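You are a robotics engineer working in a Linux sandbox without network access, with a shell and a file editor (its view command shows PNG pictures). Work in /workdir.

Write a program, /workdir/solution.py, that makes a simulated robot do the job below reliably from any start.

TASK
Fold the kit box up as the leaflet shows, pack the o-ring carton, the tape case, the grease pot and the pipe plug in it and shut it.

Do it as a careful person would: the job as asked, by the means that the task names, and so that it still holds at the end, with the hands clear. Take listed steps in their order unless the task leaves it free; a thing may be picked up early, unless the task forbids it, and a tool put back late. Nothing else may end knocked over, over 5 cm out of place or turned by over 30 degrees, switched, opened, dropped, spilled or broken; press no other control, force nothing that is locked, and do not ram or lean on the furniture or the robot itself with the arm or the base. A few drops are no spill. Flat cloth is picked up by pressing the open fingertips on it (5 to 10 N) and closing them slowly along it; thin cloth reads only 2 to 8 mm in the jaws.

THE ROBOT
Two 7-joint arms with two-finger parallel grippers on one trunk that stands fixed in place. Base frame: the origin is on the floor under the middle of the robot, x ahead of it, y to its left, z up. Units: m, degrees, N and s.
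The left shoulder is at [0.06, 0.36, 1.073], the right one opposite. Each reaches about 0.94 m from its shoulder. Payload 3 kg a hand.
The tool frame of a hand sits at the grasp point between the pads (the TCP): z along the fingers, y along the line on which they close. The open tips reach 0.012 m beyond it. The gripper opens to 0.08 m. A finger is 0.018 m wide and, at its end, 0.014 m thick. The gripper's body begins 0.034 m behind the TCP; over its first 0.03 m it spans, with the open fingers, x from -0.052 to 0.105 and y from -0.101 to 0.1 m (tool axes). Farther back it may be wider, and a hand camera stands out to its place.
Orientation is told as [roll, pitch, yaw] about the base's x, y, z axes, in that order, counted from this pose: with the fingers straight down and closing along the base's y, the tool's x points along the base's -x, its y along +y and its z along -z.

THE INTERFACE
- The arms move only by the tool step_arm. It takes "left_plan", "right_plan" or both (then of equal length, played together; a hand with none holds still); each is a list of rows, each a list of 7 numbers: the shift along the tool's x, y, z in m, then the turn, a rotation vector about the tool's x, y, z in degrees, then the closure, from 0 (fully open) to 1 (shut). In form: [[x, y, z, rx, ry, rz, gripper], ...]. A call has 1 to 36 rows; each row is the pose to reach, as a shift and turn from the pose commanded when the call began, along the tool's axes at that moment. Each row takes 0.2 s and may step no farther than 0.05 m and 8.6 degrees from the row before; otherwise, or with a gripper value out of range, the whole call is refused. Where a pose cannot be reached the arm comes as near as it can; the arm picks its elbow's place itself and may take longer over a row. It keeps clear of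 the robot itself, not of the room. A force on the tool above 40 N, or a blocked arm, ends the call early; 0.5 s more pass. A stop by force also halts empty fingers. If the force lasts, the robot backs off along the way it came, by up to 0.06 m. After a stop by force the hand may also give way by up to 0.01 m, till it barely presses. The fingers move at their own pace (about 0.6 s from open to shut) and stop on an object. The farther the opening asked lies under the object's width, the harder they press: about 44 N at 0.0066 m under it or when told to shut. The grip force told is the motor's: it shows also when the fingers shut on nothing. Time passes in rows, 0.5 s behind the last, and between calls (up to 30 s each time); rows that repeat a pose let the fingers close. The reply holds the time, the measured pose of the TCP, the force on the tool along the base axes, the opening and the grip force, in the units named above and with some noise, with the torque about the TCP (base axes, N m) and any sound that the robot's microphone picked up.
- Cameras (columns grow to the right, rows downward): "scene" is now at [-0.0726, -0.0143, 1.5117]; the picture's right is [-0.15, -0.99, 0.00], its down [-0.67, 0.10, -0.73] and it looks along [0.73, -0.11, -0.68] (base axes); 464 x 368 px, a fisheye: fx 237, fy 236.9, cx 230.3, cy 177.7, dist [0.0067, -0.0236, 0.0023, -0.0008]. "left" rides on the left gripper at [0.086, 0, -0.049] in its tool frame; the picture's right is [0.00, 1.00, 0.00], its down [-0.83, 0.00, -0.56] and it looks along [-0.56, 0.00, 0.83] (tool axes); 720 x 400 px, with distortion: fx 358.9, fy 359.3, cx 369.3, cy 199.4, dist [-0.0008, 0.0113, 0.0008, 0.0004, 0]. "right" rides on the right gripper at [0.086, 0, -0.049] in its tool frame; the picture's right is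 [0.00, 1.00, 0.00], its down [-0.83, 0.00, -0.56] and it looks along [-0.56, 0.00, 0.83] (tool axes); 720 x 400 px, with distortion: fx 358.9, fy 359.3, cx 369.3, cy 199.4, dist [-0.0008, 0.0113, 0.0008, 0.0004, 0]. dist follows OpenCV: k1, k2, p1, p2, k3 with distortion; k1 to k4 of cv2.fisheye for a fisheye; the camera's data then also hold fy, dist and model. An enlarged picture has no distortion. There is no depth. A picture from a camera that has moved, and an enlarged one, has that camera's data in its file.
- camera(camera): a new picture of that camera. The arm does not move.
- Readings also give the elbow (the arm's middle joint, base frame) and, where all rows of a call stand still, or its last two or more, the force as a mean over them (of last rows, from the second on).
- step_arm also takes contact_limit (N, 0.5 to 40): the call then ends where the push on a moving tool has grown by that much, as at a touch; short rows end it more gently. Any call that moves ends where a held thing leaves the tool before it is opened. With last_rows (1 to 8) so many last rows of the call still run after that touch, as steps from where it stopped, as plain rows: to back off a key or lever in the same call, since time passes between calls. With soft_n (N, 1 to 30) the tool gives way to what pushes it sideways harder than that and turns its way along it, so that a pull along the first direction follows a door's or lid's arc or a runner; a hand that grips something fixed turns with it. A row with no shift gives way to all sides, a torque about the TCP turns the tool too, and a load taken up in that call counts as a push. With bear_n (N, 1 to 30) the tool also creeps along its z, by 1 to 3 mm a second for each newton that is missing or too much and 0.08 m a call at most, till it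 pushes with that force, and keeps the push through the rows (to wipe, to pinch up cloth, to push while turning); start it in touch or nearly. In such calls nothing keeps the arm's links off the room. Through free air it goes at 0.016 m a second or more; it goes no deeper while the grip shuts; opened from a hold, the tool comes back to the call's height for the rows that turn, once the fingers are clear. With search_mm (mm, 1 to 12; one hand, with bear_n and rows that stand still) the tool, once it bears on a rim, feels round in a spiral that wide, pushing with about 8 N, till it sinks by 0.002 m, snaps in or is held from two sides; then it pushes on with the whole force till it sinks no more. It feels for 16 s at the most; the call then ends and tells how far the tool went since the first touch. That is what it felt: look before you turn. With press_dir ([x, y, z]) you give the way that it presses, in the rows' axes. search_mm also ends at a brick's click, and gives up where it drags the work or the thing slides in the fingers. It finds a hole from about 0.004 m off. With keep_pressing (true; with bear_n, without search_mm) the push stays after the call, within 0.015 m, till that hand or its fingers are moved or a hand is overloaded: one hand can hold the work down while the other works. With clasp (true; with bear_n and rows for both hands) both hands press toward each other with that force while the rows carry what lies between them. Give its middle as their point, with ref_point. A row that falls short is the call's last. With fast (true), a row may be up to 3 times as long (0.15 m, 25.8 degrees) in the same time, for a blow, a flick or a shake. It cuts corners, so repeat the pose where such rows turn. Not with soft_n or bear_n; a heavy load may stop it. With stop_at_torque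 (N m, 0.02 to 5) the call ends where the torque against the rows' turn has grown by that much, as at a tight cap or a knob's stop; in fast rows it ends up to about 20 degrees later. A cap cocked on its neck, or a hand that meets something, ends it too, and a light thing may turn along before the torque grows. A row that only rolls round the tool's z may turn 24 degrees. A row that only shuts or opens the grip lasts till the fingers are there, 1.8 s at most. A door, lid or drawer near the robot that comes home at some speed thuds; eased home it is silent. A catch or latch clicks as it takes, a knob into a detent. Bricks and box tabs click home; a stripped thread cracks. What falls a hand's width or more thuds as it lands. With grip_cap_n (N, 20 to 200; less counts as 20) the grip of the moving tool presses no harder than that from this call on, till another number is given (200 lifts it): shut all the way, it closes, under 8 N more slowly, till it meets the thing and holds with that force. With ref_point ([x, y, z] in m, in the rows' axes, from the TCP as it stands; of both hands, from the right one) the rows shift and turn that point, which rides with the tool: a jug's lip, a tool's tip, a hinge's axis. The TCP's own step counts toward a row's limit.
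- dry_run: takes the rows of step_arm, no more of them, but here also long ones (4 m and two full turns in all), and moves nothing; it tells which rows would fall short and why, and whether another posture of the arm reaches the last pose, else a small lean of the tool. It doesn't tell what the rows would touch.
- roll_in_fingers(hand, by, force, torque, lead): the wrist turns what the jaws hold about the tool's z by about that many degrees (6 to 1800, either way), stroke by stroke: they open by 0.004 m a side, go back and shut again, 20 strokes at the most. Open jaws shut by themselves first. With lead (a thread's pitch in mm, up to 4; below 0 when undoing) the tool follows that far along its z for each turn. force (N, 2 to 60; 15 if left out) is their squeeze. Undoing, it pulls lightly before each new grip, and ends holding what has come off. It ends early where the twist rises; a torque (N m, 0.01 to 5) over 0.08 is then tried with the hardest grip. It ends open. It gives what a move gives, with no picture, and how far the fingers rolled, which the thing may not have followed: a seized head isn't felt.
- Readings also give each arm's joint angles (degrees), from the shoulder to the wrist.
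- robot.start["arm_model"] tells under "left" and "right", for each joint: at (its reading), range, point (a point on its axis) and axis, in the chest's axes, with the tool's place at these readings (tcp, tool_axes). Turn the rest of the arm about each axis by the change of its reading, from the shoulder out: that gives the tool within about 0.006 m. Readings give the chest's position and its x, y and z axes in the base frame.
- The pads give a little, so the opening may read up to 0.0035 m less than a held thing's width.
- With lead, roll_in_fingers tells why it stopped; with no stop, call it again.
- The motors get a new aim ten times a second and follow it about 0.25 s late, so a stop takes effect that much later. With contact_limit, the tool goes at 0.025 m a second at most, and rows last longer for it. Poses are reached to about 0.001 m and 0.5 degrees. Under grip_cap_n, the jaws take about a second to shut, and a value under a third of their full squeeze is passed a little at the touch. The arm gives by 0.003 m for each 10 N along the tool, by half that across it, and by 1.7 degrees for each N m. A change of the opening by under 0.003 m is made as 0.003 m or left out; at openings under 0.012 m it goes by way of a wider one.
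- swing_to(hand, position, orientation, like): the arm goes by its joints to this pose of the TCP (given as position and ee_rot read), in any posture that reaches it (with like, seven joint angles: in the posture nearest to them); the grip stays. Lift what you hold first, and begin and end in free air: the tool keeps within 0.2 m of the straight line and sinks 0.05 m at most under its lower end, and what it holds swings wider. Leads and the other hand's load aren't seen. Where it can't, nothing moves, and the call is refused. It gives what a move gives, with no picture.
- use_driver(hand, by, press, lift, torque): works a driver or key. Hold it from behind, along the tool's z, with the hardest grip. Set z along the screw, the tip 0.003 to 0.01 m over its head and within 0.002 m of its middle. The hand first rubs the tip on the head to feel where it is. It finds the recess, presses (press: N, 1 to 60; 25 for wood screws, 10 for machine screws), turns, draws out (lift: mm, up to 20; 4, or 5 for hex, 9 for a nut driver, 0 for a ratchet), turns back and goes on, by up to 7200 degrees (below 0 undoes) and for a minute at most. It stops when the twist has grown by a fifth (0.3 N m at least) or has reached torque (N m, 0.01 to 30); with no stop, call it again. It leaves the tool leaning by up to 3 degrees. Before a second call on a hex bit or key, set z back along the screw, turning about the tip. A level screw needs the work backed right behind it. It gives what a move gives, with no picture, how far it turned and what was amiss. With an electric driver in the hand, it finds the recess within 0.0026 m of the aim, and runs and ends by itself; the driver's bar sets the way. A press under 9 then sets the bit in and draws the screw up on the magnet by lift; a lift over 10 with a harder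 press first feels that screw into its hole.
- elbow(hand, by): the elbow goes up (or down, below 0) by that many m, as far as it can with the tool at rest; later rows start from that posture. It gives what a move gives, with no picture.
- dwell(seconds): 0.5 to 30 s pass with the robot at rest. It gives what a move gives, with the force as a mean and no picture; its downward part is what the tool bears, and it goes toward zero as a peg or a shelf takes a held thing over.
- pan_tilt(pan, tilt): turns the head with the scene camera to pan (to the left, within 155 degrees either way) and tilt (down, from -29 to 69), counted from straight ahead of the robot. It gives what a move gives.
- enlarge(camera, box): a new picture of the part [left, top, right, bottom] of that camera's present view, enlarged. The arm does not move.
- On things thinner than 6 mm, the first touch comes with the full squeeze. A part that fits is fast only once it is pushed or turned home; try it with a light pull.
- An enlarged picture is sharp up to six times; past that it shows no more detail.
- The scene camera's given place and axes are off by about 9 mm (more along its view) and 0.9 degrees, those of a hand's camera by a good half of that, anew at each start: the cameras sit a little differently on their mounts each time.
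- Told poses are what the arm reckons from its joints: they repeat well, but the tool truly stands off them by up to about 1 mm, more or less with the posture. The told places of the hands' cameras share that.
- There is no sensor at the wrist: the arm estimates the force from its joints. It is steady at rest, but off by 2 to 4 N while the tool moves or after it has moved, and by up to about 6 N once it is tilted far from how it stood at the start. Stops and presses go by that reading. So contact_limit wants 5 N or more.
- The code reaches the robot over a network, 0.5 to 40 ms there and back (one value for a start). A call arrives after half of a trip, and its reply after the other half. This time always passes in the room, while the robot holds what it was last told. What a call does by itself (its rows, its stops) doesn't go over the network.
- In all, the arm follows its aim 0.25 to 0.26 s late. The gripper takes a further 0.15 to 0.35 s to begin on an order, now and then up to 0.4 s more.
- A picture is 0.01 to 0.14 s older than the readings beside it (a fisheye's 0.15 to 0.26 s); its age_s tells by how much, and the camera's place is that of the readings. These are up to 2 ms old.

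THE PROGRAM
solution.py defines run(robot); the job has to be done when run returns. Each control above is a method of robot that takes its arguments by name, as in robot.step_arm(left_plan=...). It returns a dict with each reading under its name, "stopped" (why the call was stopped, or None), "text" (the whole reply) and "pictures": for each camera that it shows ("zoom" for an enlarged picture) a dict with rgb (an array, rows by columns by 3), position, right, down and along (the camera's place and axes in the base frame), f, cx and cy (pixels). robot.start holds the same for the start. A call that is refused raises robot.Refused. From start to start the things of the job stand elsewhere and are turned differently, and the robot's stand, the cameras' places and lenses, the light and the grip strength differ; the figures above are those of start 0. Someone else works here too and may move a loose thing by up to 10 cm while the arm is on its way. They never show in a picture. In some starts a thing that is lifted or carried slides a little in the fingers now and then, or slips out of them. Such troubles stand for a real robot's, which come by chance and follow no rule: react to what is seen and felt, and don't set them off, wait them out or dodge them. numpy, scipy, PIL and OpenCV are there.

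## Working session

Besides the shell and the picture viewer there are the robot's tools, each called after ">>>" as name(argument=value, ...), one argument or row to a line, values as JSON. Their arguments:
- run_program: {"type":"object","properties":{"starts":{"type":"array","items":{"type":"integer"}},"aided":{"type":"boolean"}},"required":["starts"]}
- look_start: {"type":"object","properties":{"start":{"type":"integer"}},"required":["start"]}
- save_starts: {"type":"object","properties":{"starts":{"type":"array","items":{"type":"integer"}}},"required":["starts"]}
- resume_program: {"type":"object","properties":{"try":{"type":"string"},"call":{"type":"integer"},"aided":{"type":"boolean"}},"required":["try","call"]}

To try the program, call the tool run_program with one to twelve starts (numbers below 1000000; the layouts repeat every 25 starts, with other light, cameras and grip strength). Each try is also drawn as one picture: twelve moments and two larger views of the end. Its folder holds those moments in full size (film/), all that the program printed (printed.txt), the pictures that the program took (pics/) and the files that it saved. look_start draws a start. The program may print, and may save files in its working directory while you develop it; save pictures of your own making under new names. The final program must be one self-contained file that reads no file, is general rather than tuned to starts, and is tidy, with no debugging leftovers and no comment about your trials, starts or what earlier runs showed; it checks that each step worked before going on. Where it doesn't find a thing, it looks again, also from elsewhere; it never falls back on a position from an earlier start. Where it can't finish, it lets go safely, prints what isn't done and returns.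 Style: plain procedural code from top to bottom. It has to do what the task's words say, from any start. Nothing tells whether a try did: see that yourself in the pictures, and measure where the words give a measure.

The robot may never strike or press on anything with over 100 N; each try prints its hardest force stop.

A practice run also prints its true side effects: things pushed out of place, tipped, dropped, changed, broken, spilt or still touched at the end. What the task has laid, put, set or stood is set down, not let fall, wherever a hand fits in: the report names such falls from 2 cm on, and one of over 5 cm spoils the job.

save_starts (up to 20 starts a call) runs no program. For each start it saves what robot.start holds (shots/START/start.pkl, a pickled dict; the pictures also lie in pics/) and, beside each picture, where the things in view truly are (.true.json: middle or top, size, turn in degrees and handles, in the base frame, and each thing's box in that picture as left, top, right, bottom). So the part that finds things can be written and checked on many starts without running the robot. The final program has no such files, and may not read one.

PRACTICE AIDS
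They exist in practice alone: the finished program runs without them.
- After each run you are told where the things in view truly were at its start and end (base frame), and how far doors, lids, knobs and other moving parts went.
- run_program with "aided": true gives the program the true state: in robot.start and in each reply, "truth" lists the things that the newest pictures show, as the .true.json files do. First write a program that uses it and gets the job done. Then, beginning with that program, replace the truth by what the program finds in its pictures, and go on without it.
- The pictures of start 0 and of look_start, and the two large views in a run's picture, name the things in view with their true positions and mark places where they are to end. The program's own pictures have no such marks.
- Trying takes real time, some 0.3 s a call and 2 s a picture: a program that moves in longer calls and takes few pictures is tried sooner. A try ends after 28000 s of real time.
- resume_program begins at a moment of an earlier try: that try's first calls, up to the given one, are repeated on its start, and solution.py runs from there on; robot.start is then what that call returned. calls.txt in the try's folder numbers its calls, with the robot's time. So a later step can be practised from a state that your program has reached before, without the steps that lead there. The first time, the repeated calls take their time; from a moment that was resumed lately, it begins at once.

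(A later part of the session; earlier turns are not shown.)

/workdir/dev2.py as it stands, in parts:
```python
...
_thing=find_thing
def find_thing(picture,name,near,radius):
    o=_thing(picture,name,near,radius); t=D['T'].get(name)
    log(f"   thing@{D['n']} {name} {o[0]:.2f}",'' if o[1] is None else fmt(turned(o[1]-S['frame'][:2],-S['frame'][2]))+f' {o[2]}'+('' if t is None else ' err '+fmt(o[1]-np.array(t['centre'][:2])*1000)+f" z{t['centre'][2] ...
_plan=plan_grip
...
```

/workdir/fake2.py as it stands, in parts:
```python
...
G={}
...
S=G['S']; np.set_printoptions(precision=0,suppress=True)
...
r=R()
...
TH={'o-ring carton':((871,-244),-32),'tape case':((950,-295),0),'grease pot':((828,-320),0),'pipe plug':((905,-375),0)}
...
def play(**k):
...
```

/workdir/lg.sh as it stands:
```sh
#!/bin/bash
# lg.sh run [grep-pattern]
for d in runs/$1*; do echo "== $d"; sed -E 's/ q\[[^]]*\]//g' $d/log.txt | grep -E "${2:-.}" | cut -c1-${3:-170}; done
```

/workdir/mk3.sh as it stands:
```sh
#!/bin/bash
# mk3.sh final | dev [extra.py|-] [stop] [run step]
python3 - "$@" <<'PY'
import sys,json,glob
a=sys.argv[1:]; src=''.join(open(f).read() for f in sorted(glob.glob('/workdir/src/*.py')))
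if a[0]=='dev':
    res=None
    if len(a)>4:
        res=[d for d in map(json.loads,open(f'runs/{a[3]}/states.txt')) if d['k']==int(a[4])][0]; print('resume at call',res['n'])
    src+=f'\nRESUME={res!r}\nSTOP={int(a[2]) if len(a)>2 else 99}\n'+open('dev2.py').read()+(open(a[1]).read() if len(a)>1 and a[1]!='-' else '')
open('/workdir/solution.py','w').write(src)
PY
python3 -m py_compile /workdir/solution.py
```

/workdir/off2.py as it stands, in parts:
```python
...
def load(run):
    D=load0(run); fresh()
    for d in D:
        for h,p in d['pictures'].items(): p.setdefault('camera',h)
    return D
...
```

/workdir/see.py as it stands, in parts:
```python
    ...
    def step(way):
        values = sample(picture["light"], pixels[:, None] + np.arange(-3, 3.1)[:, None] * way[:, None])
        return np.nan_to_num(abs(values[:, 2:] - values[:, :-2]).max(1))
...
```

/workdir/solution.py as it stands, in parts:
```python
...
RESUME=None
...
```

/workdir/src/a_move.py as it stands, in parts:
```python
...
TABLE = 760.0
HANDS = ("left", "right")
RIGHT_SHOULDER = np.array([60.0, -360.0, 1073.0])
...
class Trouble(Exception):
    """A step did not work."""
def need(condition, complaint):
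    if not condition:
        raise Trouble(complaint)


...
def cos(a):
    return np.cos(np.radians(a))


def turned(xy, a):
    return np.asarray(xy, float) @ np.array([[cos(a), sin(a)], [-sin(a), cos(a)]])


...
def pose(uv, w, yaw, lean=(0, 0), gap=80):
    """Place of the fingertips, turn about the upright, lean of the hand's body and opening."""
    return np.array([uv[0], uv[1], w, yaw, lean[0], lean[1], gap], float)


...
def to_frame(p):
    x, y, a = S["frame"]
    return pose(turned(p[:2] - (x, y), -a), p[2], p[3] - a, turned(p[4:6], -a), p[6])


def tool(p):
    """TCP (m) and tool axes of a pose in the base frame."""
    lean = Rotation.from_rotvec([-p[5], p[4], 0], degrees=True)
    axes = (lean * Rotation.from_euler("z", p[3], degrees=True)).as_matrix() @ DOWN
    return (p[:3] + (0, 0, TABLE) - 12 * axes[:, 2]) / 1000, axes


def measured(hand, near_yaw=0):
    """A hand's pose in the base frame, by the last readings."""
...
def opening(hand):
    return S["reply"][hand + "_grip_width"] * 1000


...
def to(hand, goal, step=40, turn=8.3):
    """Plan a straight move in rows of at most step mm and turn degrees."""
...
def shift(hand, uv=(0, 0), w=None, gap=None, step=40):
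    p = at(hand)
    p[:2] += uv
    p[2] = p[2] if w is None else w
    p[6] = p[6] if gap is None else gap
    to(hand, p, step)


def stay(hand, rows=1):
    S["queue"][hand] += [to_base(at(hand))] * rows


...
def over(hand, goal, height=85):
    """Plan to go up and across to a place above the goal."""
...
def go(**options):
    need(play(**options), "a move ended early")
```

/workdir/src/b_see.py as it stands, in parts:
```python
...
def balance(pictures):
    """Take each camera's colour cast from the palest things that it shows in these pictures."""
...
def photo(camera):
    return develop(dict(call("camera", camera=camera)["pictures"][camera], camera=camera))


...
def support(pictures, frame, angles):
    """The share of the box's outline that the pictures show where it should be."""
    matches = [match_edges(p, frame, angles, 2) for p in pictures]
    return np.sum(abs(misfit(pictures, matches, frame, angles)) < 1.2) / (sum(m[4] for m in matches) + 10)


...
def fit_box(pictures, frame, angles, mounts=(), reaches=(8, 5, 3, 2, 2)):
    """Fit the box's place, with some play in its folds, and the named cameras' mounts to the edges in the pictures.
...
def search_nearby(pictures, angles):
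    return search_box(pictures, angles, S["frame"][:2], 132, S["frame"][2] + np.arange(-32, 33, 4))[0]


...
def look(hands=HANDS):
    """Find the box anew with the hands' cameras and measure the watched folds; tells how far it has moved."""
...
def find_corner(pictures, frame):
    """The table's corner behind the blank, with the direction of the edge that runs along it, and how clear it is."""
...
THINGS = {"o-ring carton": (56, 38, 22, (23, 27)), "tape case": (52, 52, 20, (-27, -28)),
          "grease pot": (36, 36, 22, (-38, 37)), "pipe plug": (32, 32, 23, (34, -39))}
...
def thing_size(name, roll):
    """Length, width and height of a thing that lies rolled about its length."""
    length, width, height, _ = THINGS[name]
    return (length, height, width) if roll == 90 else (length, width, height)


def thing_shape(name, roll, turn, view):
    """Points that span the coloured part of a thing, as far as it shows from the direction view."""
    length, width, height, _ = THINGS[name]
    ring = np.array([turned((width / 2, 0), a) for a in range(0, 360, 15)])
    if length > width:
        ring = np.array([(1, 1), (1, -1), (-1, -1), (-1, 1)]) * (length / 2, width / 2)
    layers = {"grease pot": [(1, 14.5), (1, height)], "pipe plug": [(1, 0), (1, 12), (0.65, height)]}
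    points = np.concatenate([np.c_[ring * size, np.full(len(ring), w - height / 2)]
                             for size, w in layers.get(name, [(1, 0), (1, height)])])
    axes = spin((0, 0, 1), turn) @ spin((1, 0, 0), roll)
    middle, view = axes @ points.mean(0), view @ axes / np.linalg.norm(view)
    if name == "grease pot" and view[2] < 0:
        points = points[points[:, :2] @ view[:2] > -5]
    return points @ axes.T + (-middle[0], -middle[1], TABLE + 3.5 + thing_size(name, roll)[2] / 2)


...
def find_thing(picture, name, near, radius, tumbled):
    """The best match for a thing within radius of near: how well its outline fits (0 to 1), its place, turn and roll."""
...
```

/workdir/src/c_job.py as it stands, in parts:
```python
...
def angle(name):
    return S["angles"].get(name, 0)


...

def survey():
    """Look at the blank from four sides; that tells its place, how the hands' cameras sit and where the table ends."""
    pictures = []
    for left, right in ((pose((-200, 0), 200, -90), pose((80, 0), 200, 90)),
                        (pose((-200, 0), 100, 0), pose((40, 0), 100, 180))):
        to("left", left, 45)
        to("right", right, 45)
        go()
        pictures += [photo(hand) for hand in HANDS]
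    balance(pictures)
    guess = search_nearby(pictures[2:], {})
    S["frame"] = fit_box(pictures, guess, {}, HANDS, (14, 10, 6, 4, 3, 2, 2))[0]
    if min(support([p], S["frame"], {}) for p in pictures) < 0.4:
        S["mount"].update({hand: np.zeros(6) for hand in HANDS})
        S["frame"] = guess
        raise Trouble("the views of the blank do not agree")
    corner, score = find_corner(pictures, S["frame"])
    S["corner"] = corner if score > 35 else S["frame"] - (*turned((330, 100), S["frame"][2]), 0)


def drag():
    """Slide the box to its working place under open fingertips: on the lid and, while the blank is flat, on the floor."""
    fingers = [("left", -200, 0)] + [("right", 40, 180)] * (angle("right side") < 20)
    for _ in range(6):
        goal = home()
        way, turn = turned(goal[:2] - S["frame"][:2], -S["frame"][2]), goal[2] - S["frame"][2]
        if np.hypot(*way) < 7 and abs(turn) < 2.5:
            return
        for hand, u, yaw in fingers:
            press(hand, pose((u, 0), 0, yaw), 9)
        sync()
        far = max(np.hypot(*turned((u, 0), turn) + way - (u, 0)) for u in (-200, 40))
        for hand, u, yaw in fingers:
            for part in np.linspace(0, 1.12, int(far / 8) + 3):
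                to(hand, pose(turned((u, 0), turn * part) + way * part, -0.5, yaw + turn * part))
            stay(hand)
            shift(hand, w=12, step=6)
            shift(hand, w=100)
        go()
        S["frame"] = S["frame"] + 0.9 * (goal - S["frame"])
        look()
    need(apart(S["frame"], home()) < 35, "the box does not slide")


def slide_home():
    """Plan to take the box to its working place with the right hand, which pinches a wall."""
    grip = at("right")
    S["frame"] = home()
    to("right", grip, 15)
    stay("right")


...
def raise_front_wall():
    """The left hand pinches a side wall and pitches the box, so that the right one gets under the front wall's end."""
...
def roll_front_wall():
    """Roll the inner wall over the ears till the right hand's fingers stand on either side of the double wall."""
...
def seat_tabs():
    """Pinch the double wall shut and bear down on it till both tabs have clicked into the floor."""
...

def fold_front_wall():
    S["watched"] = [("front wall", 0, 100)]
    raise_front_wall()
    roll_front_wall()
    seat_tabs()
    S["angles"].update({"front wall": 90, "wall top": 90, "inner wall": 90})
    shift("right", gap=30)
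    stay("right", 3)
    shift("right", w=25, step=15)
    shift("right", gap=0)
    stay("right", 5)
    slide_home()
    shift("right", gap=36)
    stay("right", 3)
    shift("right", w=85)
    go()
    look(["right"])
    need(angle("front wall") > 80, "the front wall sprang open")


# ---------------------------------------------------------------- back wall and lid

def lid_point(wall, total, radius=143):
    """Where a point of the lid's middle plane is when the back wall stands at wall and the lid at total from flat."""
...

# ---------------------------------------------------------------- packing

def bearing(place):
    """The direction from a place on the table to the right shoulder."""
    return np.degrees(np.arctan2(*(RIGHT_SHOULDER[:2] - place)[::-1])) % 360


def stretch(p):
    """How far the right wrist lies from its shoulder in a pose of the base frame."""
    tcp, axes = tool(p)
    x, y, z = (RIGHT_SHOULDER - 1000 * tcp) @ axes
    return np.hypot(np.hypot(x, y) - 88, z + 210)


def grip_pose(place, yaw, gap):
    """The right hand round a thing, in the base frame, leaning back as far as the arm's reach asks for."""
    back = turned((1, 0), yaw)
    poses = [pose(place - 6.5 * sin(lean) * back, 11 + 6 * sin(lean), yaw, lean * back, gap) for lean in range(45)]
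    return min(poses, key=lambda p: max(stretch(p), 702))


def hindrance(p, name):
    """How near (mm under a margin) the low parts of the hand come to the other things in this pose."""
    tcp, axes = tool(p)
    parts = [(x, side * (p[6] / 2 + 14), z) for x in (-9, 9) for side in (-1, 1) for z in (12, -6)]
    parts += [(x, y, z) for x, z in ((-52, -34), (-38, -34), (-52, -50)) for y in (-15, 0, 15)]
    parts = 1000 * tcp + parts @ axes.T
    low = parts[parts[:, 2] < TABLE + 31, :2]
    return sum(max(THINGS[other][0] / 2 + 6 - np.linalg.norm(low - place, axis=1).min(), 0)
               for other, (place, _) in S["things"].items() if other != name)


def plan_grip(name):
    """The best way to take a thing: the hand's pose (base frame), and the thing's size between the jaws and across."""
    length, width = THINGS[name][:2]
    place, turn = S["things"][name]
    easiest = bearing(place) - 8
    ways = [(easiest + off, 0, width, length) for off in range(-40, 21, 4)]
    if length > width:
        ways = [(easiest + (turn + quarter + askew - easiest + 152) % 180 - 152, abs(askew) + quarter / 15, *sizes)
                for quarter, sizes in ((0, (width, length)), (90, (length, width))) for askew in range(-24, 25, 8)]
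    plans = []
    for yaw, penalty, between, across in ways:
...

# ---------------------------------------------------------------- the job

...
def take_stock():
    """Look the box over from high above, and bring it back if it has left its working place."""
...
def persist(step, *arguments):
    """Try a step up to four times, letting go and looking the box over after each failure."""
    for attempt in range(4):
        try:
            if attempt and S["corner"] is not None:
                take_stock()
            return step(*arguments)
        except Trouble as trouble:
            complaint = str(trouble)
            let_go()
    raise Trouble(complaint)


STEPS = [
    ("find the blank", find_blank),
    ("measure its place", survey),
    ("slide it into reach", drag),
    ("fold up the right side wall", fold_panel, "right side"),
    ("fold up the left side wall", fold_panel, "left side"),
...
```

View /workdir/v/t.png

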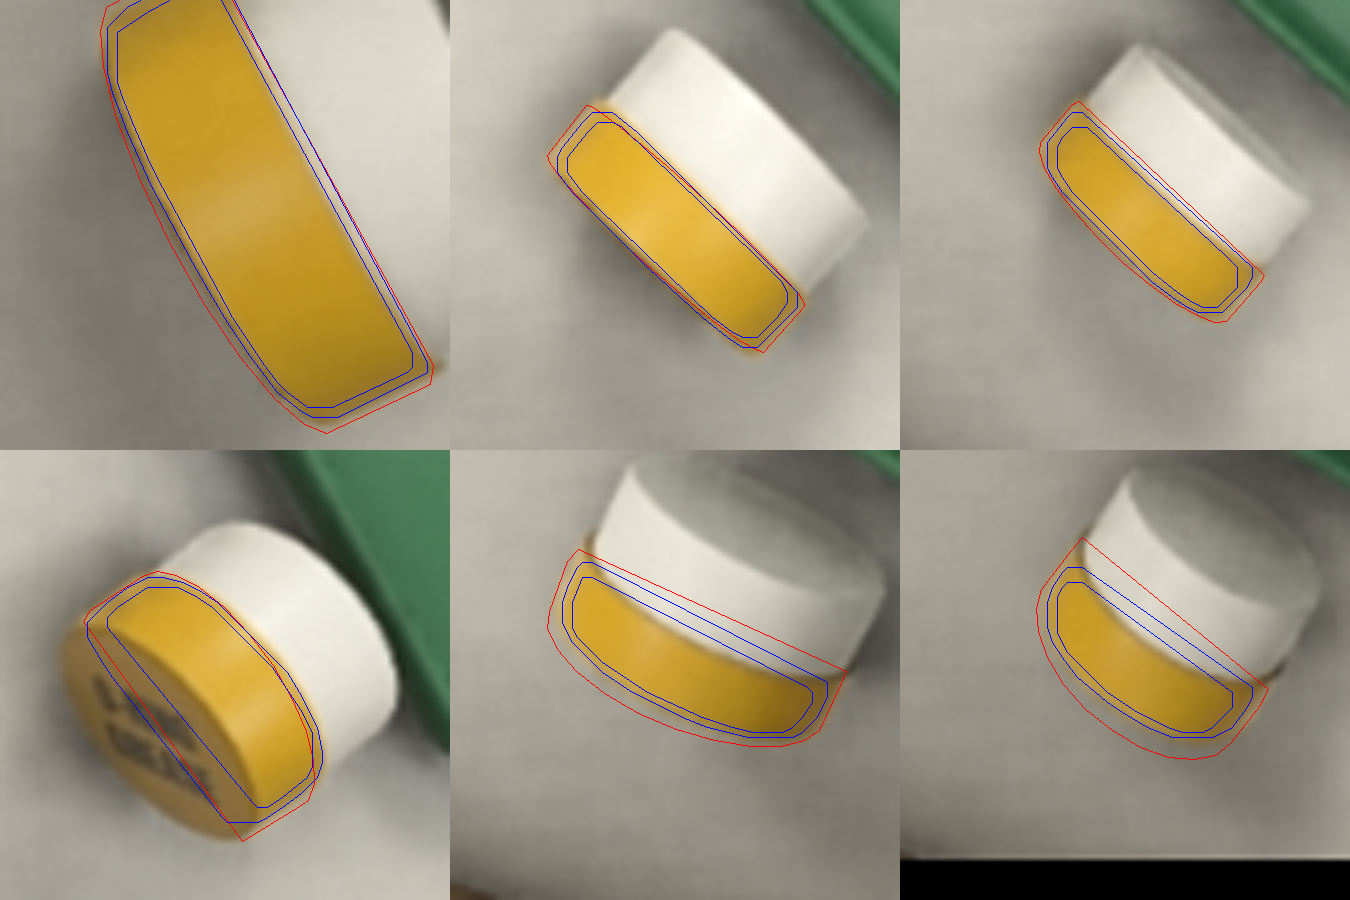

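```bash
cd /workdir; python3 - <<'E'
b=open('src/b_see.py').read(); c=open('src/c_job.py').read()
def rep(s,a,n):
    assert s.count(a)==1,(s.count(a),a); return s.replace(a,n)
b=rep(b,"view[:2] > -5]","view[:2] >= 0]")
open('src/b_see.py','w').write(b)

# survey
i=c.index('def survey'); j=c.index('def drag')
c=c[:i]+'''def bearing(place):
    """The direction from a place on the table to the right shoulder."""
    return np.degrees(np.arctan2(*(RIGHT_SHOULDER[:2] - place)[::-1])) % 360


def viewing_pose(place):
    """Where the right hand's camera has a wide view of the table round a place."""
    yaw = bearing(place) - 25
    back = turned((1, 0), yaw)
    far = np.linalg.norm(place - RIGHT_SHOULDER[:2])
    place = place + turned((max(far - 850, 0), 0), bearing(place))
    return to_frame(pose(place + 30 * back, 190, yaw, np.interp(far, [620, 740], [0, 28]) * back))


def before_box(distance, v=0):
    return S["frame"][:2] + turned((distance, v), S["frame"][2])


def survey():
    """Look at the blank from four sides and at the table beyond it. That tells the blank's place, how the hands'
    cameras sit and where the table ends."""
    to("left", pose((-200, 0), 200, -90), 45)
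    to("right", pose((80, 0), 200, 90), 45)
    go()
    pictures = [photo(hand) for hand in HANDS]
    to("left", pose((-200, 0), 100, 0), 45)
    to("right", viewing_pose(before_box(250, -40)), 45)
    go()
    beyond = photo("right")
    to("right", pose((40, 0), 100, 180), 45)
    go()
    pictures += [photo(hand) for hand in HANDS]
    balance(pictures + [beyond])
    guess = search_nearby(pictures[2:], {})
    S["frame"] = fit_box(pictures, guess, {}, HANDS, (14, 10, 6, 4, 3, 2, 2))[0]
    if min(support([p], S["frame"], {}) for p in pictures) < 0.4:
        S["mount"].update({hand: np.zeros(6) for hand in HANDS})
        S["frame"] = guess
        raise Trouble("the views of the blank do not agree")
    corner, score = find_corner(pictures + [beyond], S["frame"])
    S["corner"] = corner if score > 25 else np.append(before_box(-330, -100), S["frame"][2])


'''+c[j:]

i=c.index('def bearing(place):',c.index('# ---------------------------------------------------------------- packing')); j=c.index('def stretch')
c=c[:i]+c[j:]
i=c.index('def hindrance'); j=c.index('# ---------------------------------------------------------------- the job')
c=c[:i]+'''def outside(places):
    """How far places lie outside the middle line of the box's walls; below 0 within it."""
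    u, v = turned(places - S["frame"][:2], -S["frame"][2]).T
    return np.maximum(abs(u + 2) - 74.5, abs(v) - 86.5)


def hindrance(p, name):
    """How near (mm under a margin) the low parts of the hand come to the other things and the box's walls."""
    tcp, axes = tool(p)
    parts = [(x, side * (p[6] / 2 + thick), z) for x in (-9, 9) for side in (-1, 1) for thick, z in ((14, 12), (14, -6), (24, -26))]
    parts += [(x, y, z) for x, z in ((-52, -34), (-38, -34), (-52, -50)) for y in (-15, 0, 15)]
    parts = 1000 * tcp + parts @ axes.T
    low, middling = (parts[parts[:, 2] < TABLE + height, :2] for height in (31, 53))
    margins = [thing.size[0] / 2 + 6 - np.linalg.norm(low - thing.place, axis=1).min()
               for other, thing in S["things"].items() if other != name]
    margins.append(6 - np.min(outside(middling) * np.sign(outside(p[:2]))))
    return np.maximum(margins, 0).sum()


def plan_grip(name):
    """The best way to take a thing: the hand's pose (base frame), and the thing's size between the jaws and across."""
    thing = S["things"][name]
    length, width = thing.size[:2]
    easiest = bearing(thing.place) - 8 if outside(thing.place) > 0 else S["frame"][2] + 180
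    ways = [(easiest + off, 0, width, length) for off in range(-48, 21, 4)]
    if length > width:
        ways = [(easiest + (thing.turn + quarter + askew - easiest + 152) % 180 - 152, abs(askew) + quarter / 15, *sizes)
                for quarter, sizes in ((0, (width, length)), (90, (length, width))) for askew in range(-24, 25, 8)]
    plans = []
    for yaw, awkward, between, across in ways:
        for tight in (0, 12):
            p = grip_pose(thing.place, yaw, min(between + (32 if thing.roll else 22) + awkward - tight, 80))
            cost = awkward + tight + 10 * max(stretch(p) - 704, 0) + 5 * hindrance(p, name)
            cost += (abs(yaw - easiest) + np.hypot(*p[4:6])) / 5 + 100 * (yaw < easiest - 68)
            plans.append((cost, p, between, across))
    return min(plans, key=lambda plan: plan[0])[1:]


def spot(picture, name, near, radius, tumbled=False):
    """Note where a picture shows a thing; tells whether it does. In the box the walls may hide some of it."""
    fit, place, turn, roll = find_thing(picture, name, near, radius, tumbled)
    if fit < 0.5 or fit < 0.68 and outside(place) > 0:
        return False
    if fit < 0.85 and any(np.linalg.norm(place - S["things"][other].place) < 24 for other in S["packed"]):
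        return False
    S["things"][name] = SimpleNamespace(place=place, turn=turn, roll=roll, size=thing_size(name, roll))
    return True


def seen_in_box(name):
    """Look into the box; tells whether the thing lies in it."""
    over("right", pose((20, 0), 150, 180))
    go()
    return spot(photo("right"), name, S["frame"][:2], 110, S["attempt"] > 0) and outside(S["things"][name].place) < 0


def seek(name):
    """Look for a thing where it was last seen or on the tray, then round about, toward the box and in it."""
    first = before_box(280) if S["tray"] is None else S["tray"]
    if name in S["things"]:
        first = S["things"].pop(name).place
    if outside(first) < 0 and seen_in_box(name):
        return
    around = [first + turned((110, 0), a) for a in range(0, 360, 90)]
    for place in [first, *around, before_box(140), before_box(280), before_box(60, 160)]:
        over("right", viewing_pose(place))
        go()
        picture = photo("right")
        for other in THINGS:
            if other not in S["packed"]:
                spot(picture, other, place, 220, other == name and S["attempt"] > 0)
        if name in S["things"]:
            return
    need(seen_in_box(name), f"the {name} was not found")


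def aim_at(name):
    """Hover over a thing and look, till it stays where it is; gives the plan to take it."""
    for _ in range(4):
        grip = plan_grip(name)[0]
        over("right", to_frame(grip + (*grip[4:6], 70, 0, 0, 0, 0)))
        go()
        place = S["things"][name].place
        if not spot(photo("right"), name, place, 130, S["attempt"] > 0):
            seek(name)
        elif np.linalg.norm(S["things"][name].place - place) < 8:
            return plan_grip(name)
    raise Trouble(f"the {name} keeps moving")


def pick(name, grip, between):
    """Feel down round a thing and close on it gently."""
    to("right", to_frame(grip + (*grip[4:6] * 0.7, 50, 0, 0, 0, 0)), 20)
    to("right", to_frame(grip + (*grip[4:6] * 0.3, S["things"][name].size[2] + 2, 0, 0, 0, 0)), 20)
    go()
    to("right", to_frame(grip), 5)
    play(contact_limit=12)
    need(measured("right")[2] < grip[2] + 5, f"the fingers do not get round the {name}")
    shift("right", gap=0)
    stay("right", 8)
    go(grip_cap_n=20)
    need(abs(opening("right") - between) < 6, f"the {name} is not in the fingers")
    S["taken_at"] = grip


def hanging_pose(uv, height, grip, across, tilt):
    """The upright hand with the thing tilted by tilt and its low edge this high over where it lies at uv in the box."""
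    held = np.array([-across / 2, grip[2] + 6.5 * cos(np.hypot(*grip[4:6])) - 3.5])
    u, w = turned(held, -tilt) + (across / 2, 3 - 6.5 + height)
    return pose(np.add(uv, (u, 0)), w, 180, gap=0)


def carry(name, between):
    """Run the planned rows with a thing in the right hand; if it is lost on the way, note where."""
    ran = play()
    if abs(opening("right") - between) > 6:
        S["things"][name].place = measured("right")[:2]
        raise Trouble(f"the {name} slipped out of the fingers")
    need(ran, f"the way of the {name} is blocked")


def move_in(name, grip, between, across):
    """Carry a thing low to the box, over the front wall and down to its place. Taken with a leaning hand it hangs
    tilted, and comes level as it is set down."""
    u, v = THINGS[name][3]
    tilt = np.hypot(*grip[4:6])
    hang = (grip, across, tilt)
    shift("right", w=grip[2] + 32, step=15)
    if outside(grip[:2]) > 0:
        if outside(grip[:2]) > 100:
            to("right", hanging_pose((140 + across / 2, v), 32, *hang))
        else:
            shift("right", w=grip[2] + 62, step=15)
        to("right", hanging_pose((100 + across / 2, v), 60, *hang), 25)
        carry(name, between)
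        look()
        to("right", hanging_pose((max(u, 52 - across), v), 60, *hang), 25)
    to("right", hanging_pose((u, v), 32, *hang), 20)
    to("right", hanging_pose((u, v), 10, *hang), 12)
    carry(name, between)
    for a in np.linspace(tilt, 0, 2 + int(tilt / 8)):
        to("right", hanging_pose((u, v), -2, grip, across, a), 3)
    play(contact_limit=10 + tilt / 3)
    S["taken_at"] = None
    shift("right", gap=between + 8)
    stay("right", 4)
    shift("right", w=90, step=25)
    go(grip_cap_n=200)


def pack(name):
    """Put a thing in its place in the box. One that has fallen in stays where the fingers cannot get round it."""
    if S["attempt"] or name not in S["things"]:
        seek(name)
    grip, between, across = aim_at(name)
    if outside(grip[:2]) > 0 or hindrance(grip, name) < 8 and S["attempt"] < 3:
        pick(name, grip, between)
        move_in(name, grip, between, across)
    need(seen_in_box(name), f"the {name} is not in the box")
    S["packed"].append(name)


'''+c[j:]
c=rep(c,'''    for attempt in range(4):
        try:
            if attempt and S["corner"] is not None:
                take_stock()
            return step(*arguments)
        except Trouble as trouble:''','''    for attempt in range(4):
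        S["attempt"] = attempt
        try:
            if attempt and S["corner"] is not None:
                take_stock()
            return step(*arguments)
        except Trouble as trouble:''')
c=rep(c,'''    fingers = [("left", -200, 0)] + [("right", 40, 180)] * (angle("right side") < 20)
''','''    fingers = [("left", -200, 0)]
    if angle("right side") < 20:
        fingers.append(("right", 40, 180))
''')
open('src/c_job.py','w').write(c)
d=open('dev2.py').read()
d=rep(d,'''def find_thing(picture,name,near,radius):
    o=_thing(picture,name,near,radius)''','''def find_thing(picture,name,near,radius,tumbled):
    o=_thing(picture,name,near,radius,tumbled)''')
d=rep(d,"f' {o[2]}'+","f' {o[2]} r{o[3]}'+")
open('dev2.py','w').write(d)
E
cat fake2.py; grep -n "k\": 13" runs/057_start38/states.txt | cut -c1-40
```

```text
# offline: row limits, hand clearance, with stubbed perception.  fake2.py [stock]  (stock: take_stock before each step)
import numpy as np, sys, os, glob, json
from scipy.spatial.transform import Rotation as Rot
sys.path.insert(0,'/workdir'); import clash
G={}
for f in sorted(glob.glob('/workdir/src/*.py')): exec(compile(open(f).read(),f,'exec'),G)
S=G['S']; np.set_printoptions(precision=0,suppress=True)
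class R:
    class Refused(Exception): pass
    t=0; gap={'left':80,'right':80}; obj=3
    def __init__(s): s.start=s.rep()
    def rep(s,P=None):
        d={'t':s.t,'stopped':None,'text':'t: click'}
        for h in('left','right'):
            d.update({h+'_position':[.41,.05 if h=='left' else -.37,1.06],h+'_ee_rot':[0,0,0],h+'_grip_width':max(s.gap[h],s.obj)/1000,h+'_contact_force':[0,0,19]})
            if P and h in P: d[h+'_position']=P[h]
        return d
    def step_arm(s,**k):
        P={}
        for h in('left','right'):
            if h+'_plan' in k:
                Q=np.array([[0]*7]+k[h+'_plan']); assert len(Q)<=37
                d=np.linalg.norm(np.diff(Q[:,:3],axis=0),axis=1).max(); r=Rot.from_rotvec(Q[:,3:6],degrees=True); a=np.degrees((r[:-1].inv()*r[1:]).magnitude()).max()
                if d>.0499 or a>8.59: print('BAD ROW',h,d,a,s.t)
                n=len(Q)-1; s.gap[h]=80*(1-Q[-1,6]); o,A=G['tool'](S['aim'][h]); P[h]=o+A@Q[-1,:3]
        s.t+=n*.2+.5; return s.rep(P)
    def elbow(s,**k): return s.rep()
r=R()
def survey(): S['corner']=np.array([265,141,-45.]); S['frame']=np.array([640,-30,-30.]); G['to']('left',G['pose']((-200,0),100,0)); G['to']('right',G['pose']((40,0),100,180)); G['go']()
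TH={'o-ring carton':((871,-244),-32),'tape case':((950,-295),0),'grease pot':((828,-320),0),'pipe plug':((905,-375),0)}
def spot(p,name,near,radius):
    S['things'][name]=(S['frame'][:2],0) if radius==110 else (np.array(TH[name][0],float),TH[name][1])
    if radius==130: r.obj=G['plan_grip'](name)[1]
    return True
G.update(look=lambda *a:0,photo=lambda h:None,judge=lambda p,f:(f,1,S['angles']),spot=spot)
G['STEPS'][:2]=[('survey',survey)]
play0=G['play']
def play(**k):
    Q=S['queue']; n=max(map(len,Q.values())); worst=(99,)
    for i in range(n):
        p=[(Q[h][min(i,len(Q[h])-1)] if Q[h] else S['aim'][h]) for h in('left','right')]
        c=clash.clearance(*p,G['tool'])
        if c<worst[0]: worst=(c,G['to_frame'](p[0]).round(),G['to_frame'](p[1]).round())
        if G['stretch'](p[1])>706: print('FAR',G['stretch'](p[1]),G['to_frame'](p[1]))
    if worst[0]<10: print('  CLOSE',round(worst[0]),*worst[1:])
    return play0(**k)
G['play']=play
def persist(step,*a):
    print(step.__name__,*a,round(r.t))
    if len(sys.argv)>1 and S['corner'] is not None: G['take_stock']()
    step(*a)
G['persist']=persist
G['run'](r); print('sim time',r.t)
14:{"k": 13, "n": 136, "S": "gASVTQYAAAA
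```

```bash
cd /workdir; python3 - <<'E'
s=open('fake2.py').read()
i=s.index('def spot'); j=s.index('G.update')
s=s[:i]+'''def spot(p,name,near,radius,tumbled=False):
    pl,tu=(S['frame'][:2]+G['turned'](G['THINGS'][name][3],S['frame'][2]),0) if radius==110 else (np.array(TH[name][0],float),TH[name][1])
    S['things'][name]=G['SimpleNamespace'](place=pl,turn=tu,roll=0,size=G['thing_size'](name,0))
    if radius==130: r.obj=G['plan_grip'](name)[1]
    return True
'''+s[j:]
s=s.replace("    step(*a)\n","    S['attempt']=0; step(*a)\n")
open('fake2.py','w').write(s)
E
python3 fake2.py | tail -30
cat > x1.py <<'E'

# resume with the pot lying on its side
_p2=persist
def persist(step,*a):
    if not D.get('resumed'):
        S.update(pickle.loads(base64.b64decode(RESUME['S']))); D['n']=147; D['resumed']=1
        S['things']={k:SimpleNamespace(place=v[0],turn=v[1],roll=0,size=thing_size(k,0)) for k,v in S['things'].items()}
        S['things']['grease pot'].place=np.array([708.,-227])
        S['aim']={h:measured(h,S['aim'][h][3]) for h in HANDS}
    return _p2(step,*a)
_pack=pack
def pack2(name):
    if name=='grease pot': S['attempt']+=1
    return _pack(name)
STEPS[13]=(STEPS[13][0],pack2,'grease pot')
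E
./mk3.sh dev x1.py 99 057_start38 13
```

```text
fold_ears 72
fold_front_wall 107
  CLOSE 2 [-35.  86.  24.   0. -10.   0.   0.] [ 69. -45.  69.  90.   0.   0.  36.]
  CLOSE 2 [-35.  86.  57.   0. -10.   0.  44.] [ 71. -45.   8.  90.   0.   0.  36.]
fold_panel right wing 138
  CLOSE 9 [-230.   88.   85.    0.    0.    2.   80.] [-175.  -50.   85.   90.   -0.  -10.   50.]
  CLOSE 2 [-230.   60.   30.    0.    0.    2.   80.] [-175.  -50.   -4.   90.   -0.  -10.   50.]
fold_panel left wing 164
  CLOSE 5 [-228.   45.   85.  -90.   -0.   18.   40.] [-183.  -88.   85.  180.   -0.   -2.   80.]
  CLOSE 9 [-228.   45.   51.  -90.   -0.   18.   40.] [-183.  -88.   85.  180.   -0.   -2.   80.]
  CLOSE 2 [-228.   45.   -3.  -90.   -0.   18.   40.] [-183.  -60.   30.  180.   -0.   -2.   80.]
fold_flap 192
fold_back_wall 210
pack o-ring carton 239
pack tape case 256
FAR 707.9908804825452 [406.  79.  15. 229. -29. -33.  74.]
FAR 707.9908804825452 [406.  79.  15. 229. -29. -33.   0.]
FAR 707.9908804825452 [406.  79.  15. 229. -29. -33.   0.]
FAR 707.9908804825452 [406.  79.  15. 229. -29. -33.   0.]
FAR 707.9908804825452 [406.  79.  15. 229. -29. -33.   0.]
FAR 707.9908804825452 [406.  79.  15. 229. -29. -33.   0.]
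FAR 707.9908804825452 [406.  79.  15. 229. -29. -33.   0.]
FAR 707.9908804825452 [406.  79.  15. 229. -29. -33.   0.]
FAR 707.9908804825452 [406.  79.  15. 229. -29. -33.   0.]
FAR 707.9908804825452 [406.  79.  15. 229. -29. -33.   0.]
pack grease pot 276
pack pipe plug 294
shut 311
The box is folded, packed and shut.
sim time 333.9
resume at call 136
```

>>> resume_program(
  try="057_start38",
  call=147,
  aided=true,
)

```text
start 38: the program ran to its end; ended at 441 s after 36 calls; force stops 0; side effects: none; picture: runs/058_start38/film.png
truly, at the start (base frame, m): kit box middle [0.643, -0.031, 0.761], turned 42.0 degrees; o-ring carton middle [0.851, -0.254, 0.775], turned -57.0 degrees; kit box inside top [0.642, -0.03, 0.763], turned 42.0 degrees; tape case middle [0.901, -0.333, 0.774], turned -57.0 degrees; grease pot middle [0.781, -0.3, 0.775], turned -57.0 degrees; pipe plug middle [0.832, -0.378, 0.775], turned -42.0 degrees; kit box lid middle [0.511, 0.114, 0.761], turned to -0.0 degrees (shut 90.0, open 0.0); kit box lid flap middle [0.45, 0.181, 0.761], turned to 0.0 degrees (shut 90.0, open 0.0); kit box right lid wing middle [0.583, 0.184, 0.761], turned to 0.0 degrees (shut 90.0, open 0.0); kit box back wall middle [0.575, 0.043, 0.761], turned to 0.0 degrees (shut 90.0, open 0.0); kit box left lid wing middle [0.435, 0.048, 0.761], turned to 0.0 degrees (shut 90.0, open 0.0); kit box right back ear middle [0.657, 0.117, 0.761], turned to -0.0 degrees (shut 90.0, open 0.0); kit box left back ear middle [0.494, -0.032, 0.761], turned to -0.0 degrees (shut 90.0, open 0.0); inlet union nut middle [0.702, 0.215, 0.791], turned -159.0 degrees; inlet tailpiece middle [0.696, 0.232, 0.791], turned 21.0 degrees; clear check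 valve middle [0.724, 0.158, 0.791], turned 21.0 degrees
truly, at the end (base frame, m): kit box middle [0.618, -0.135, 0.761], turned 45.0 degrees; kit box wall top middle [0.67, -0.188, 0.81], turned to 88.8 degrees (shut 90.0, open 0.0); kit box front wall middle [0.672, -0.19, 0.786], turned to 89.4 degrees (shut 90.0, open 0.0); kit box lid flap middle [0.664, -0.182, 0.792], turned to 87.5 degrees (shut 90.0, open 0.0); kit box back wall middle [0.564, -0.08, 0.786], turned to 87.3 degrees (shut 90.0, open 0.0); kit box lid middle [0.613, -0.13, 0.81], turned to 92.0 degrees (shut 90.0, open 0.0); kit box left lid wing middle [0.558, -0.189, 0.792], turned to 93.1 degrees (shut 90.0, open 0.0); kit box right lid wing middle [0.673, -0.076, 0.792], turned to 93.0 degrees (shut 90.0, open 0.0); kit box left side middle [0.557, -0.196, 0.786], turned to 89.9 degrees (shut 90.0, open 0.0); kit box right side middle [0.68, -0.074, 0.786], turned to 89.5 degrees (shut 90.0, open 0.0); green goods tray middle [0.841, -0.315, 0.766], turned -57.0 degrees; blue parts tray middle [0.948, -0.148, 0.77], turned -43.0 degrees; outlet tailpiece middle [0.753, 0.083, 0.791], turned -159.0 degrees; outlet union nut middle [0.746, 0.101, 0.791], turned 21.0 degrees; clear check valve middle [0.724, 0.158, 0.791], turned 21.0 degrees; inlet union nut middle [0.702, 0.215, 0.791], turned -159.0 degrees
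truly, parts that move: kit box lid turns from 90 (shut) to 0 (open) degrees: -0 at the start, -0.2 to 92.1 on the way, 92 at the end; kit box lid flap turns from 90 (shut) to 0 (open) degrees: 0 at the start, 0 to 96.6 on the way, 87.5 at the end; kit box right lid wing turns from 90 (shut) to 0 (open) degrees: 0 at the start, 0 to 135.7 on the way, 93 at the end; kit box back wall turns from 90 (shut) to 0 (open) degrees: 0 at the start, -0.6 to 90.5 on the way, 87.3 at the end; kit box left lid wing turns from 90 (shut) to 0 (open) degrees: 0 at the start, 0 to 132 on the way, 93.1 at the end; kit box right back ear turns from 90 (shut) to 0 (open) degrees: -0 at the start, -28.5 to 89.4 on the way, 89.4 at the end; kit box left back ear turns from 90 (shut) to 0 (open) degrees: -0 at the start, -28.9 to 90.1 on the way, 89.4 at the end; kit box front wall turns from 90 (shut) to 0 (open) degrees: 0 at the start, 0 to 90.1 on the way, 89.4 at the end
The box is folded, packed and shut.
```

```bash
cd /workdir; ./lg.sh 058_start38 | cut -c1-200
```

```text
== runs/058_start38
== 13 @147 pack the grease pot
#148 t=373 R[104 -15.0 191] F[-1 1 0] g80.0 | flap=66 FW=89 IW=90 LFE=90 LS=90 LW=93 lid=11 RFE=90 RS=89 RW=93 WT=89 box[1.4 1.2 0.4]
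   thing@149 grease pot 0.88 [143 6.9] 36 r90 err [-2.3 4.7] z18 tilt85
   thing@149 pipe plug 0.12 [84 10.1] 0 r0
   grip [722 -232 11.0 208 -0.0 -0.0 62] (22, 36) lean 0 stretch 591 hind 0
#150 t=375 R[143 7.1 85] F[-0 1 0] g62.0 |  box[1.4 1.2 0.4]
   thing@151 grease pot 0.83 [144 7.5] 42 r90 err [-0.8 4.0] z18 tilt85
   grip [723 -233 11.0 132 -0.0 0.0 74] (36, 22) lean 0 stretch 593 hind 0
#152 t=378 R[144 7.5 50] F[-0 0 -1] g74.0 |  box[1.4 1.2 0.4]
#153 t=380 R[143 7.3 11.1] F[0 2 0] g74.0 |  box[1.4 1.2 0.4]
#154 t=383 R[143 7.3 11.1] F[0 2 0] g35.6 |  box[1.4 1.2 0.4]
#155 t=385 R[111 37 71] F[-1 1 -0] g35.6 |  box[1.4 1.2 0.4]
   look@157 moved [0.5 0.8 0.0] sup 0.91 err [-0.9 0.4 -0.3] home 9
   look@157 moved [0.5 0.8 0.0] sup 0.91 err [-0.9 0.4 -0.4] home 9
#158 t=389 R[-39 37 21.2] F[-1 0 -1] g35.6 | BW=40 LBE=86 RBE=85 box[0.9 0.4 0.3]
#159 t=391 R[-38 37 13.9] F[-1 1 -0] g35.6 |  box[0.9 0.4 0.3]
   STOP stopped in row 5 (right hand): the force on the tool changed by as much as was asked; the commanded pose now lies on the row's line, as far along as the tool go
#160 t=393 R[-37 36 90] F[-0 1 -2] g43.6 |  box[0.9 0.4 0.3]
#161 t=394 R[19.5 0.1 150] F[-0 0 -2] g79.6 |  box[0.9 0.4 0.3]
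   thing@162 grease pot 0.87 [-41 38] 216 r90 err [-3.7 6.8] z21 tilt85
== 14 @162 pack the pipe plug
   grip [832 -379 11.0 171 -0.0 0.0 54] (32, 32) lean 0 stretch 689 hind 0
#163 t=397 R[324 -15.3 86] F[-1 0 -1] g53.6 |  box[0.9 0.4 0.3]
   thing@164 pipe plug 0.96 [323 -16.2] 0 r0 err [-1.5 -0.6] z15 tilt0
   grip [830 -379 11.0 171 -0.0 0.0 54] (32, 32) lean 0 stretch 687 hind 0
#165 t=400 R[323 -16.1 36] F[-1 1 0] g53.6 |  box[0.9 0.4 0.3]
#166 t=401 R[323 -16.9 11.5] F[-1 -1 1] g53.6 |  box[0.9 0.4 0.3]
#167 t=404 R[323 -16.5 11.6] F[-1 -1 1] g31.2 |  box[0.9 0.4 0.3]
#168 t=407 R[116 -40 70] F[-0 0 -1] g31.2 |  box[0.9 0.4 0.3]
   look@170 moved [-0.2 -0.1 0.0] sup 0.90 err [-1.1 0.5 -0.3] home 8
#171 t=409 R[34 -39 20.5] F[0 -0 -0] g31.2 |  box[1.1 0.4 0.3]
#172 t=411 R[35 -39 10.8] F[1 0 5] g31.2 |  box[1.1 0.4 0.3]
#173 t=414 R[33 -39 90] F[0 2 -1] g40.2 |  box[1.1 0.4 0.3]
#174 t=416 R[19.6 -0.1 150] F[0 0 -0] g80.0 |  box[1.1 0.4 0.3]
   thing@175 pipe plug 0.91 [34 -39] 0 r0 err [-1.8 0.7] z14 tilt0
== 15 @175 shut the lid
#176 t=418 L[-285 -110 20.6] F[-1 1 -0] g79.9 R[70 0.3 120] F[-0 0 0] g80.0 |  box[1.1 0.4 0.3]
   look@177 moved [0.5 0.0 -0.0] sup 0.82 err [-0.8 0.2 -0.4] home 9
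#178 t=424 L[-5.8 -110 78] F[-0 0 -1] g79.9 R[88 -110 38] F[2 -1 -1] g80.0 | BW=90 LBE=90 lid=69 box[0.7 -1.0 0.4]
#179 t=430 L[-1.8 -110 65] F[-2 -2 1] g79.8 R[76 10.3 57] F[3 -1 -1] g80.0 | flap=97 lid=80 box[0.0 -1.7 0.4]
#180 t=437 L[0.5 -110 50] F[-4 -1 13] g79.8 R[111 10.0 65] F[-0 0 -2] g80.0 | flap=88 lid=92 box[0.0 -1.7 1.4]
#181 t=441 L[-170 -0.1 130] F[0 -1 1] g79.9 R[129 0.1 100] F[-1 0 -1] g80.0 | BW=87 RBE=89 box[0.0 -1.7 1.4]
   look@183 moved [-0.0 -1.4 0.6] sup 0.81 BW=88(0.3) lid=92(0.3) err [0.2 0.2 -0.7] home 5
real 111
```

View /workdir/runs/058_start38/film.png

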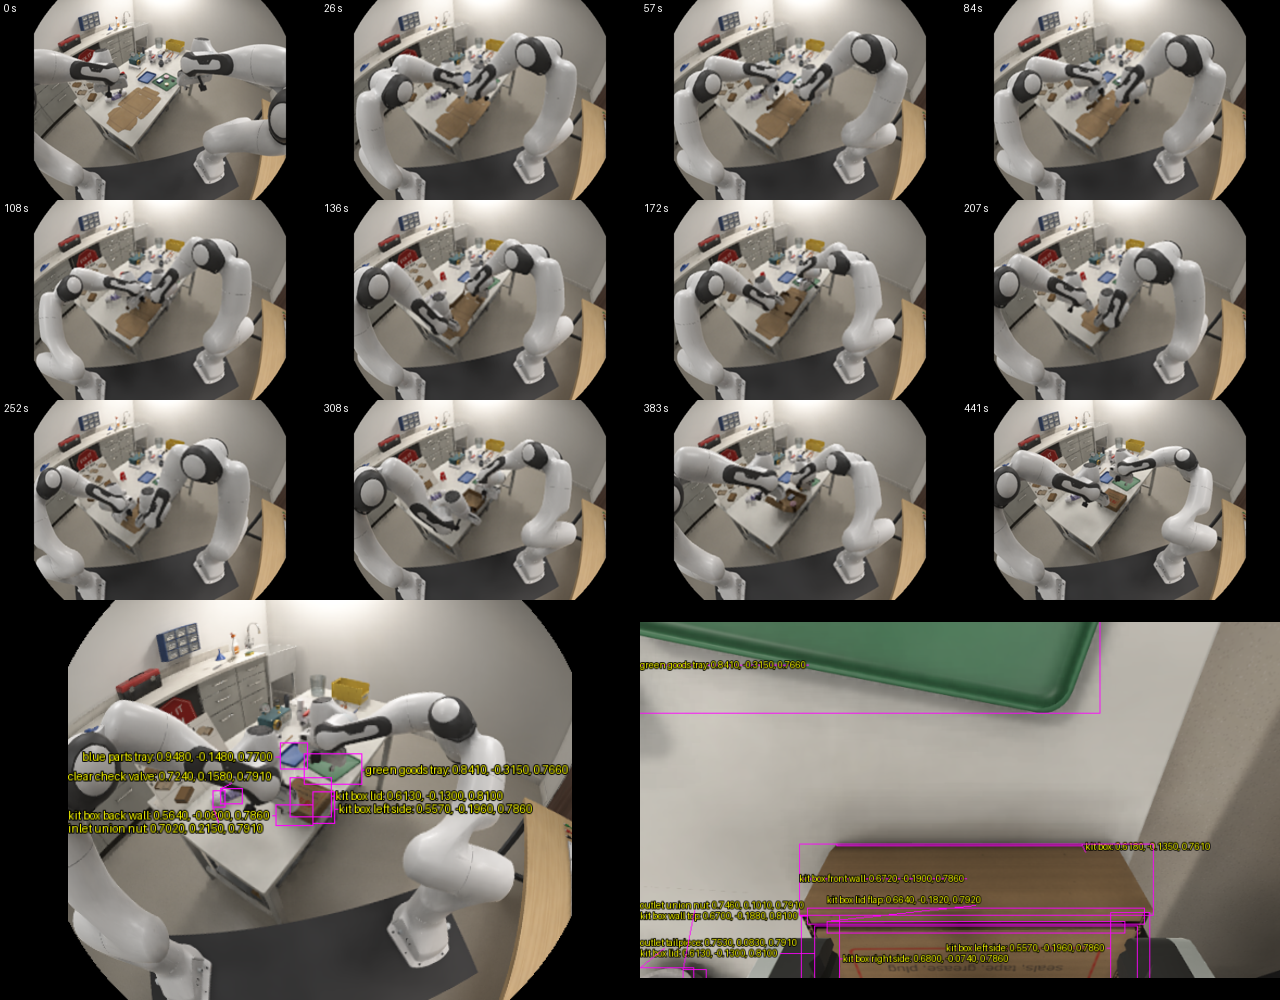

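```bash
cd /workdir; python3 - <<'E'
c=open('src/c_job.py').read()
def rep(s,a,n):
    assert s.count(a)==1,(s.count(a),a); return s.replace(a,n)
i=c.index('def fold_front_wall'); j=c.index('# ---------------------------------------------------------------- back wall and lid')
c=c[:i]+'''def fold_front_wall():
    """Raise the front wall, roll it over and seat it; then slide the box forward, so that the lid lies on the table."""
    S["watched"] = [("front wall", 0, 100)]
    if angle("inner wall") < 45:
        raise_front_wall()
        roll_front_wall()
        seat_tabs()
        S["angles"].update({"front wall": 90, "wall top": 90, "inner wall": 90})
        shift("right", gap=30)
        stay("right", 3)
        shift("right", w=25, step=15)
        shift("right", gap=0)
        stay("right", 5)
        slide_home()
        shift("right", gap=36)
        stay("right", 3)
        shift("right", w=85)
        go()
    look(["right"])
    need(angle("front wall") > 80, "the front wall sprang open")


'''+c[j:]
c=rep(c,"        except Trouble as trouble:\n            complaint","        except (Trouble, ValueError) as trouble:\n            complaint")
open('src/c_job.py','w').write(c)
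E
ls shots | tr '\n' ' '; python3 - <<'E'
import json,glob
for k in range(25):
    f=sorted(glob.glob(f'/workdir/shots/{k}/**/*scene*.true.json',recursive=True))
    T=json.load(open(f[0])); T=T if isinstance(T,list) else T.get('things',T)
    b=[t for t in T if t['name']=='kit box']; v=[t for t in T if t['name']=='green goods tray']
    print(k,b and (b[0]['centre'][:2],b[0]['yaw']),v and v[0]['centre'][:2],end=' | ')
E
```

```text
0 1 10 11 12 13 14 15 16 17 18 19 2 20 21 22 23 24 3 4 5 6 7 8 9 0 ([0.645, -0.037], 68.0) [] | 1 ([0.565, -0.074], 28.0) [] | 2 ([0.641, 0.007], 54.0) [] | 3 ([0.546, -0.146], 71.0) [] | 4 ([0.643, -0.054], 45.0) [] | 5 ([0.543, -0.096], 56.0) [] | 6 ([0.605, -0.089], 50.0) [] | 7 ([0.549, -0.148], 50.0) [] | 8 ([0.641, 0.016], 26.0) [] | 9 ([0.64, -0.038], 38.0) [] | 10 ([0.612, -0.035], 46.0) [] | 11 ([0.638, 0.001], 72.0) [] | 12 ([0.611, -0.109], 44.0) [] | 13 ([0.643, -0.031], 42.0) [] | 14 ([0.666, -0.031], 74.0) [] | 15 ([0.621, -0.054], 53.0) [] | 16 ([0.643, 0.01], 68.0) [] | 17 ([0.648, 0.025], 58.0) [] | 18 ([0.628, -0.022], 37.0) [] | 19 ([0.618, 0.033], 25.0) [] | 20 ([0.622, 0.048], 62.0) [] | 21 ([0.631, -0.063], 33.0) [] | 22 ([0.541, -0.153], 44.0) [] | 23 ([0.614, 0.039], 30.0) [] | 24 ([0.61, 0.013], 54.0) [] | 
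```

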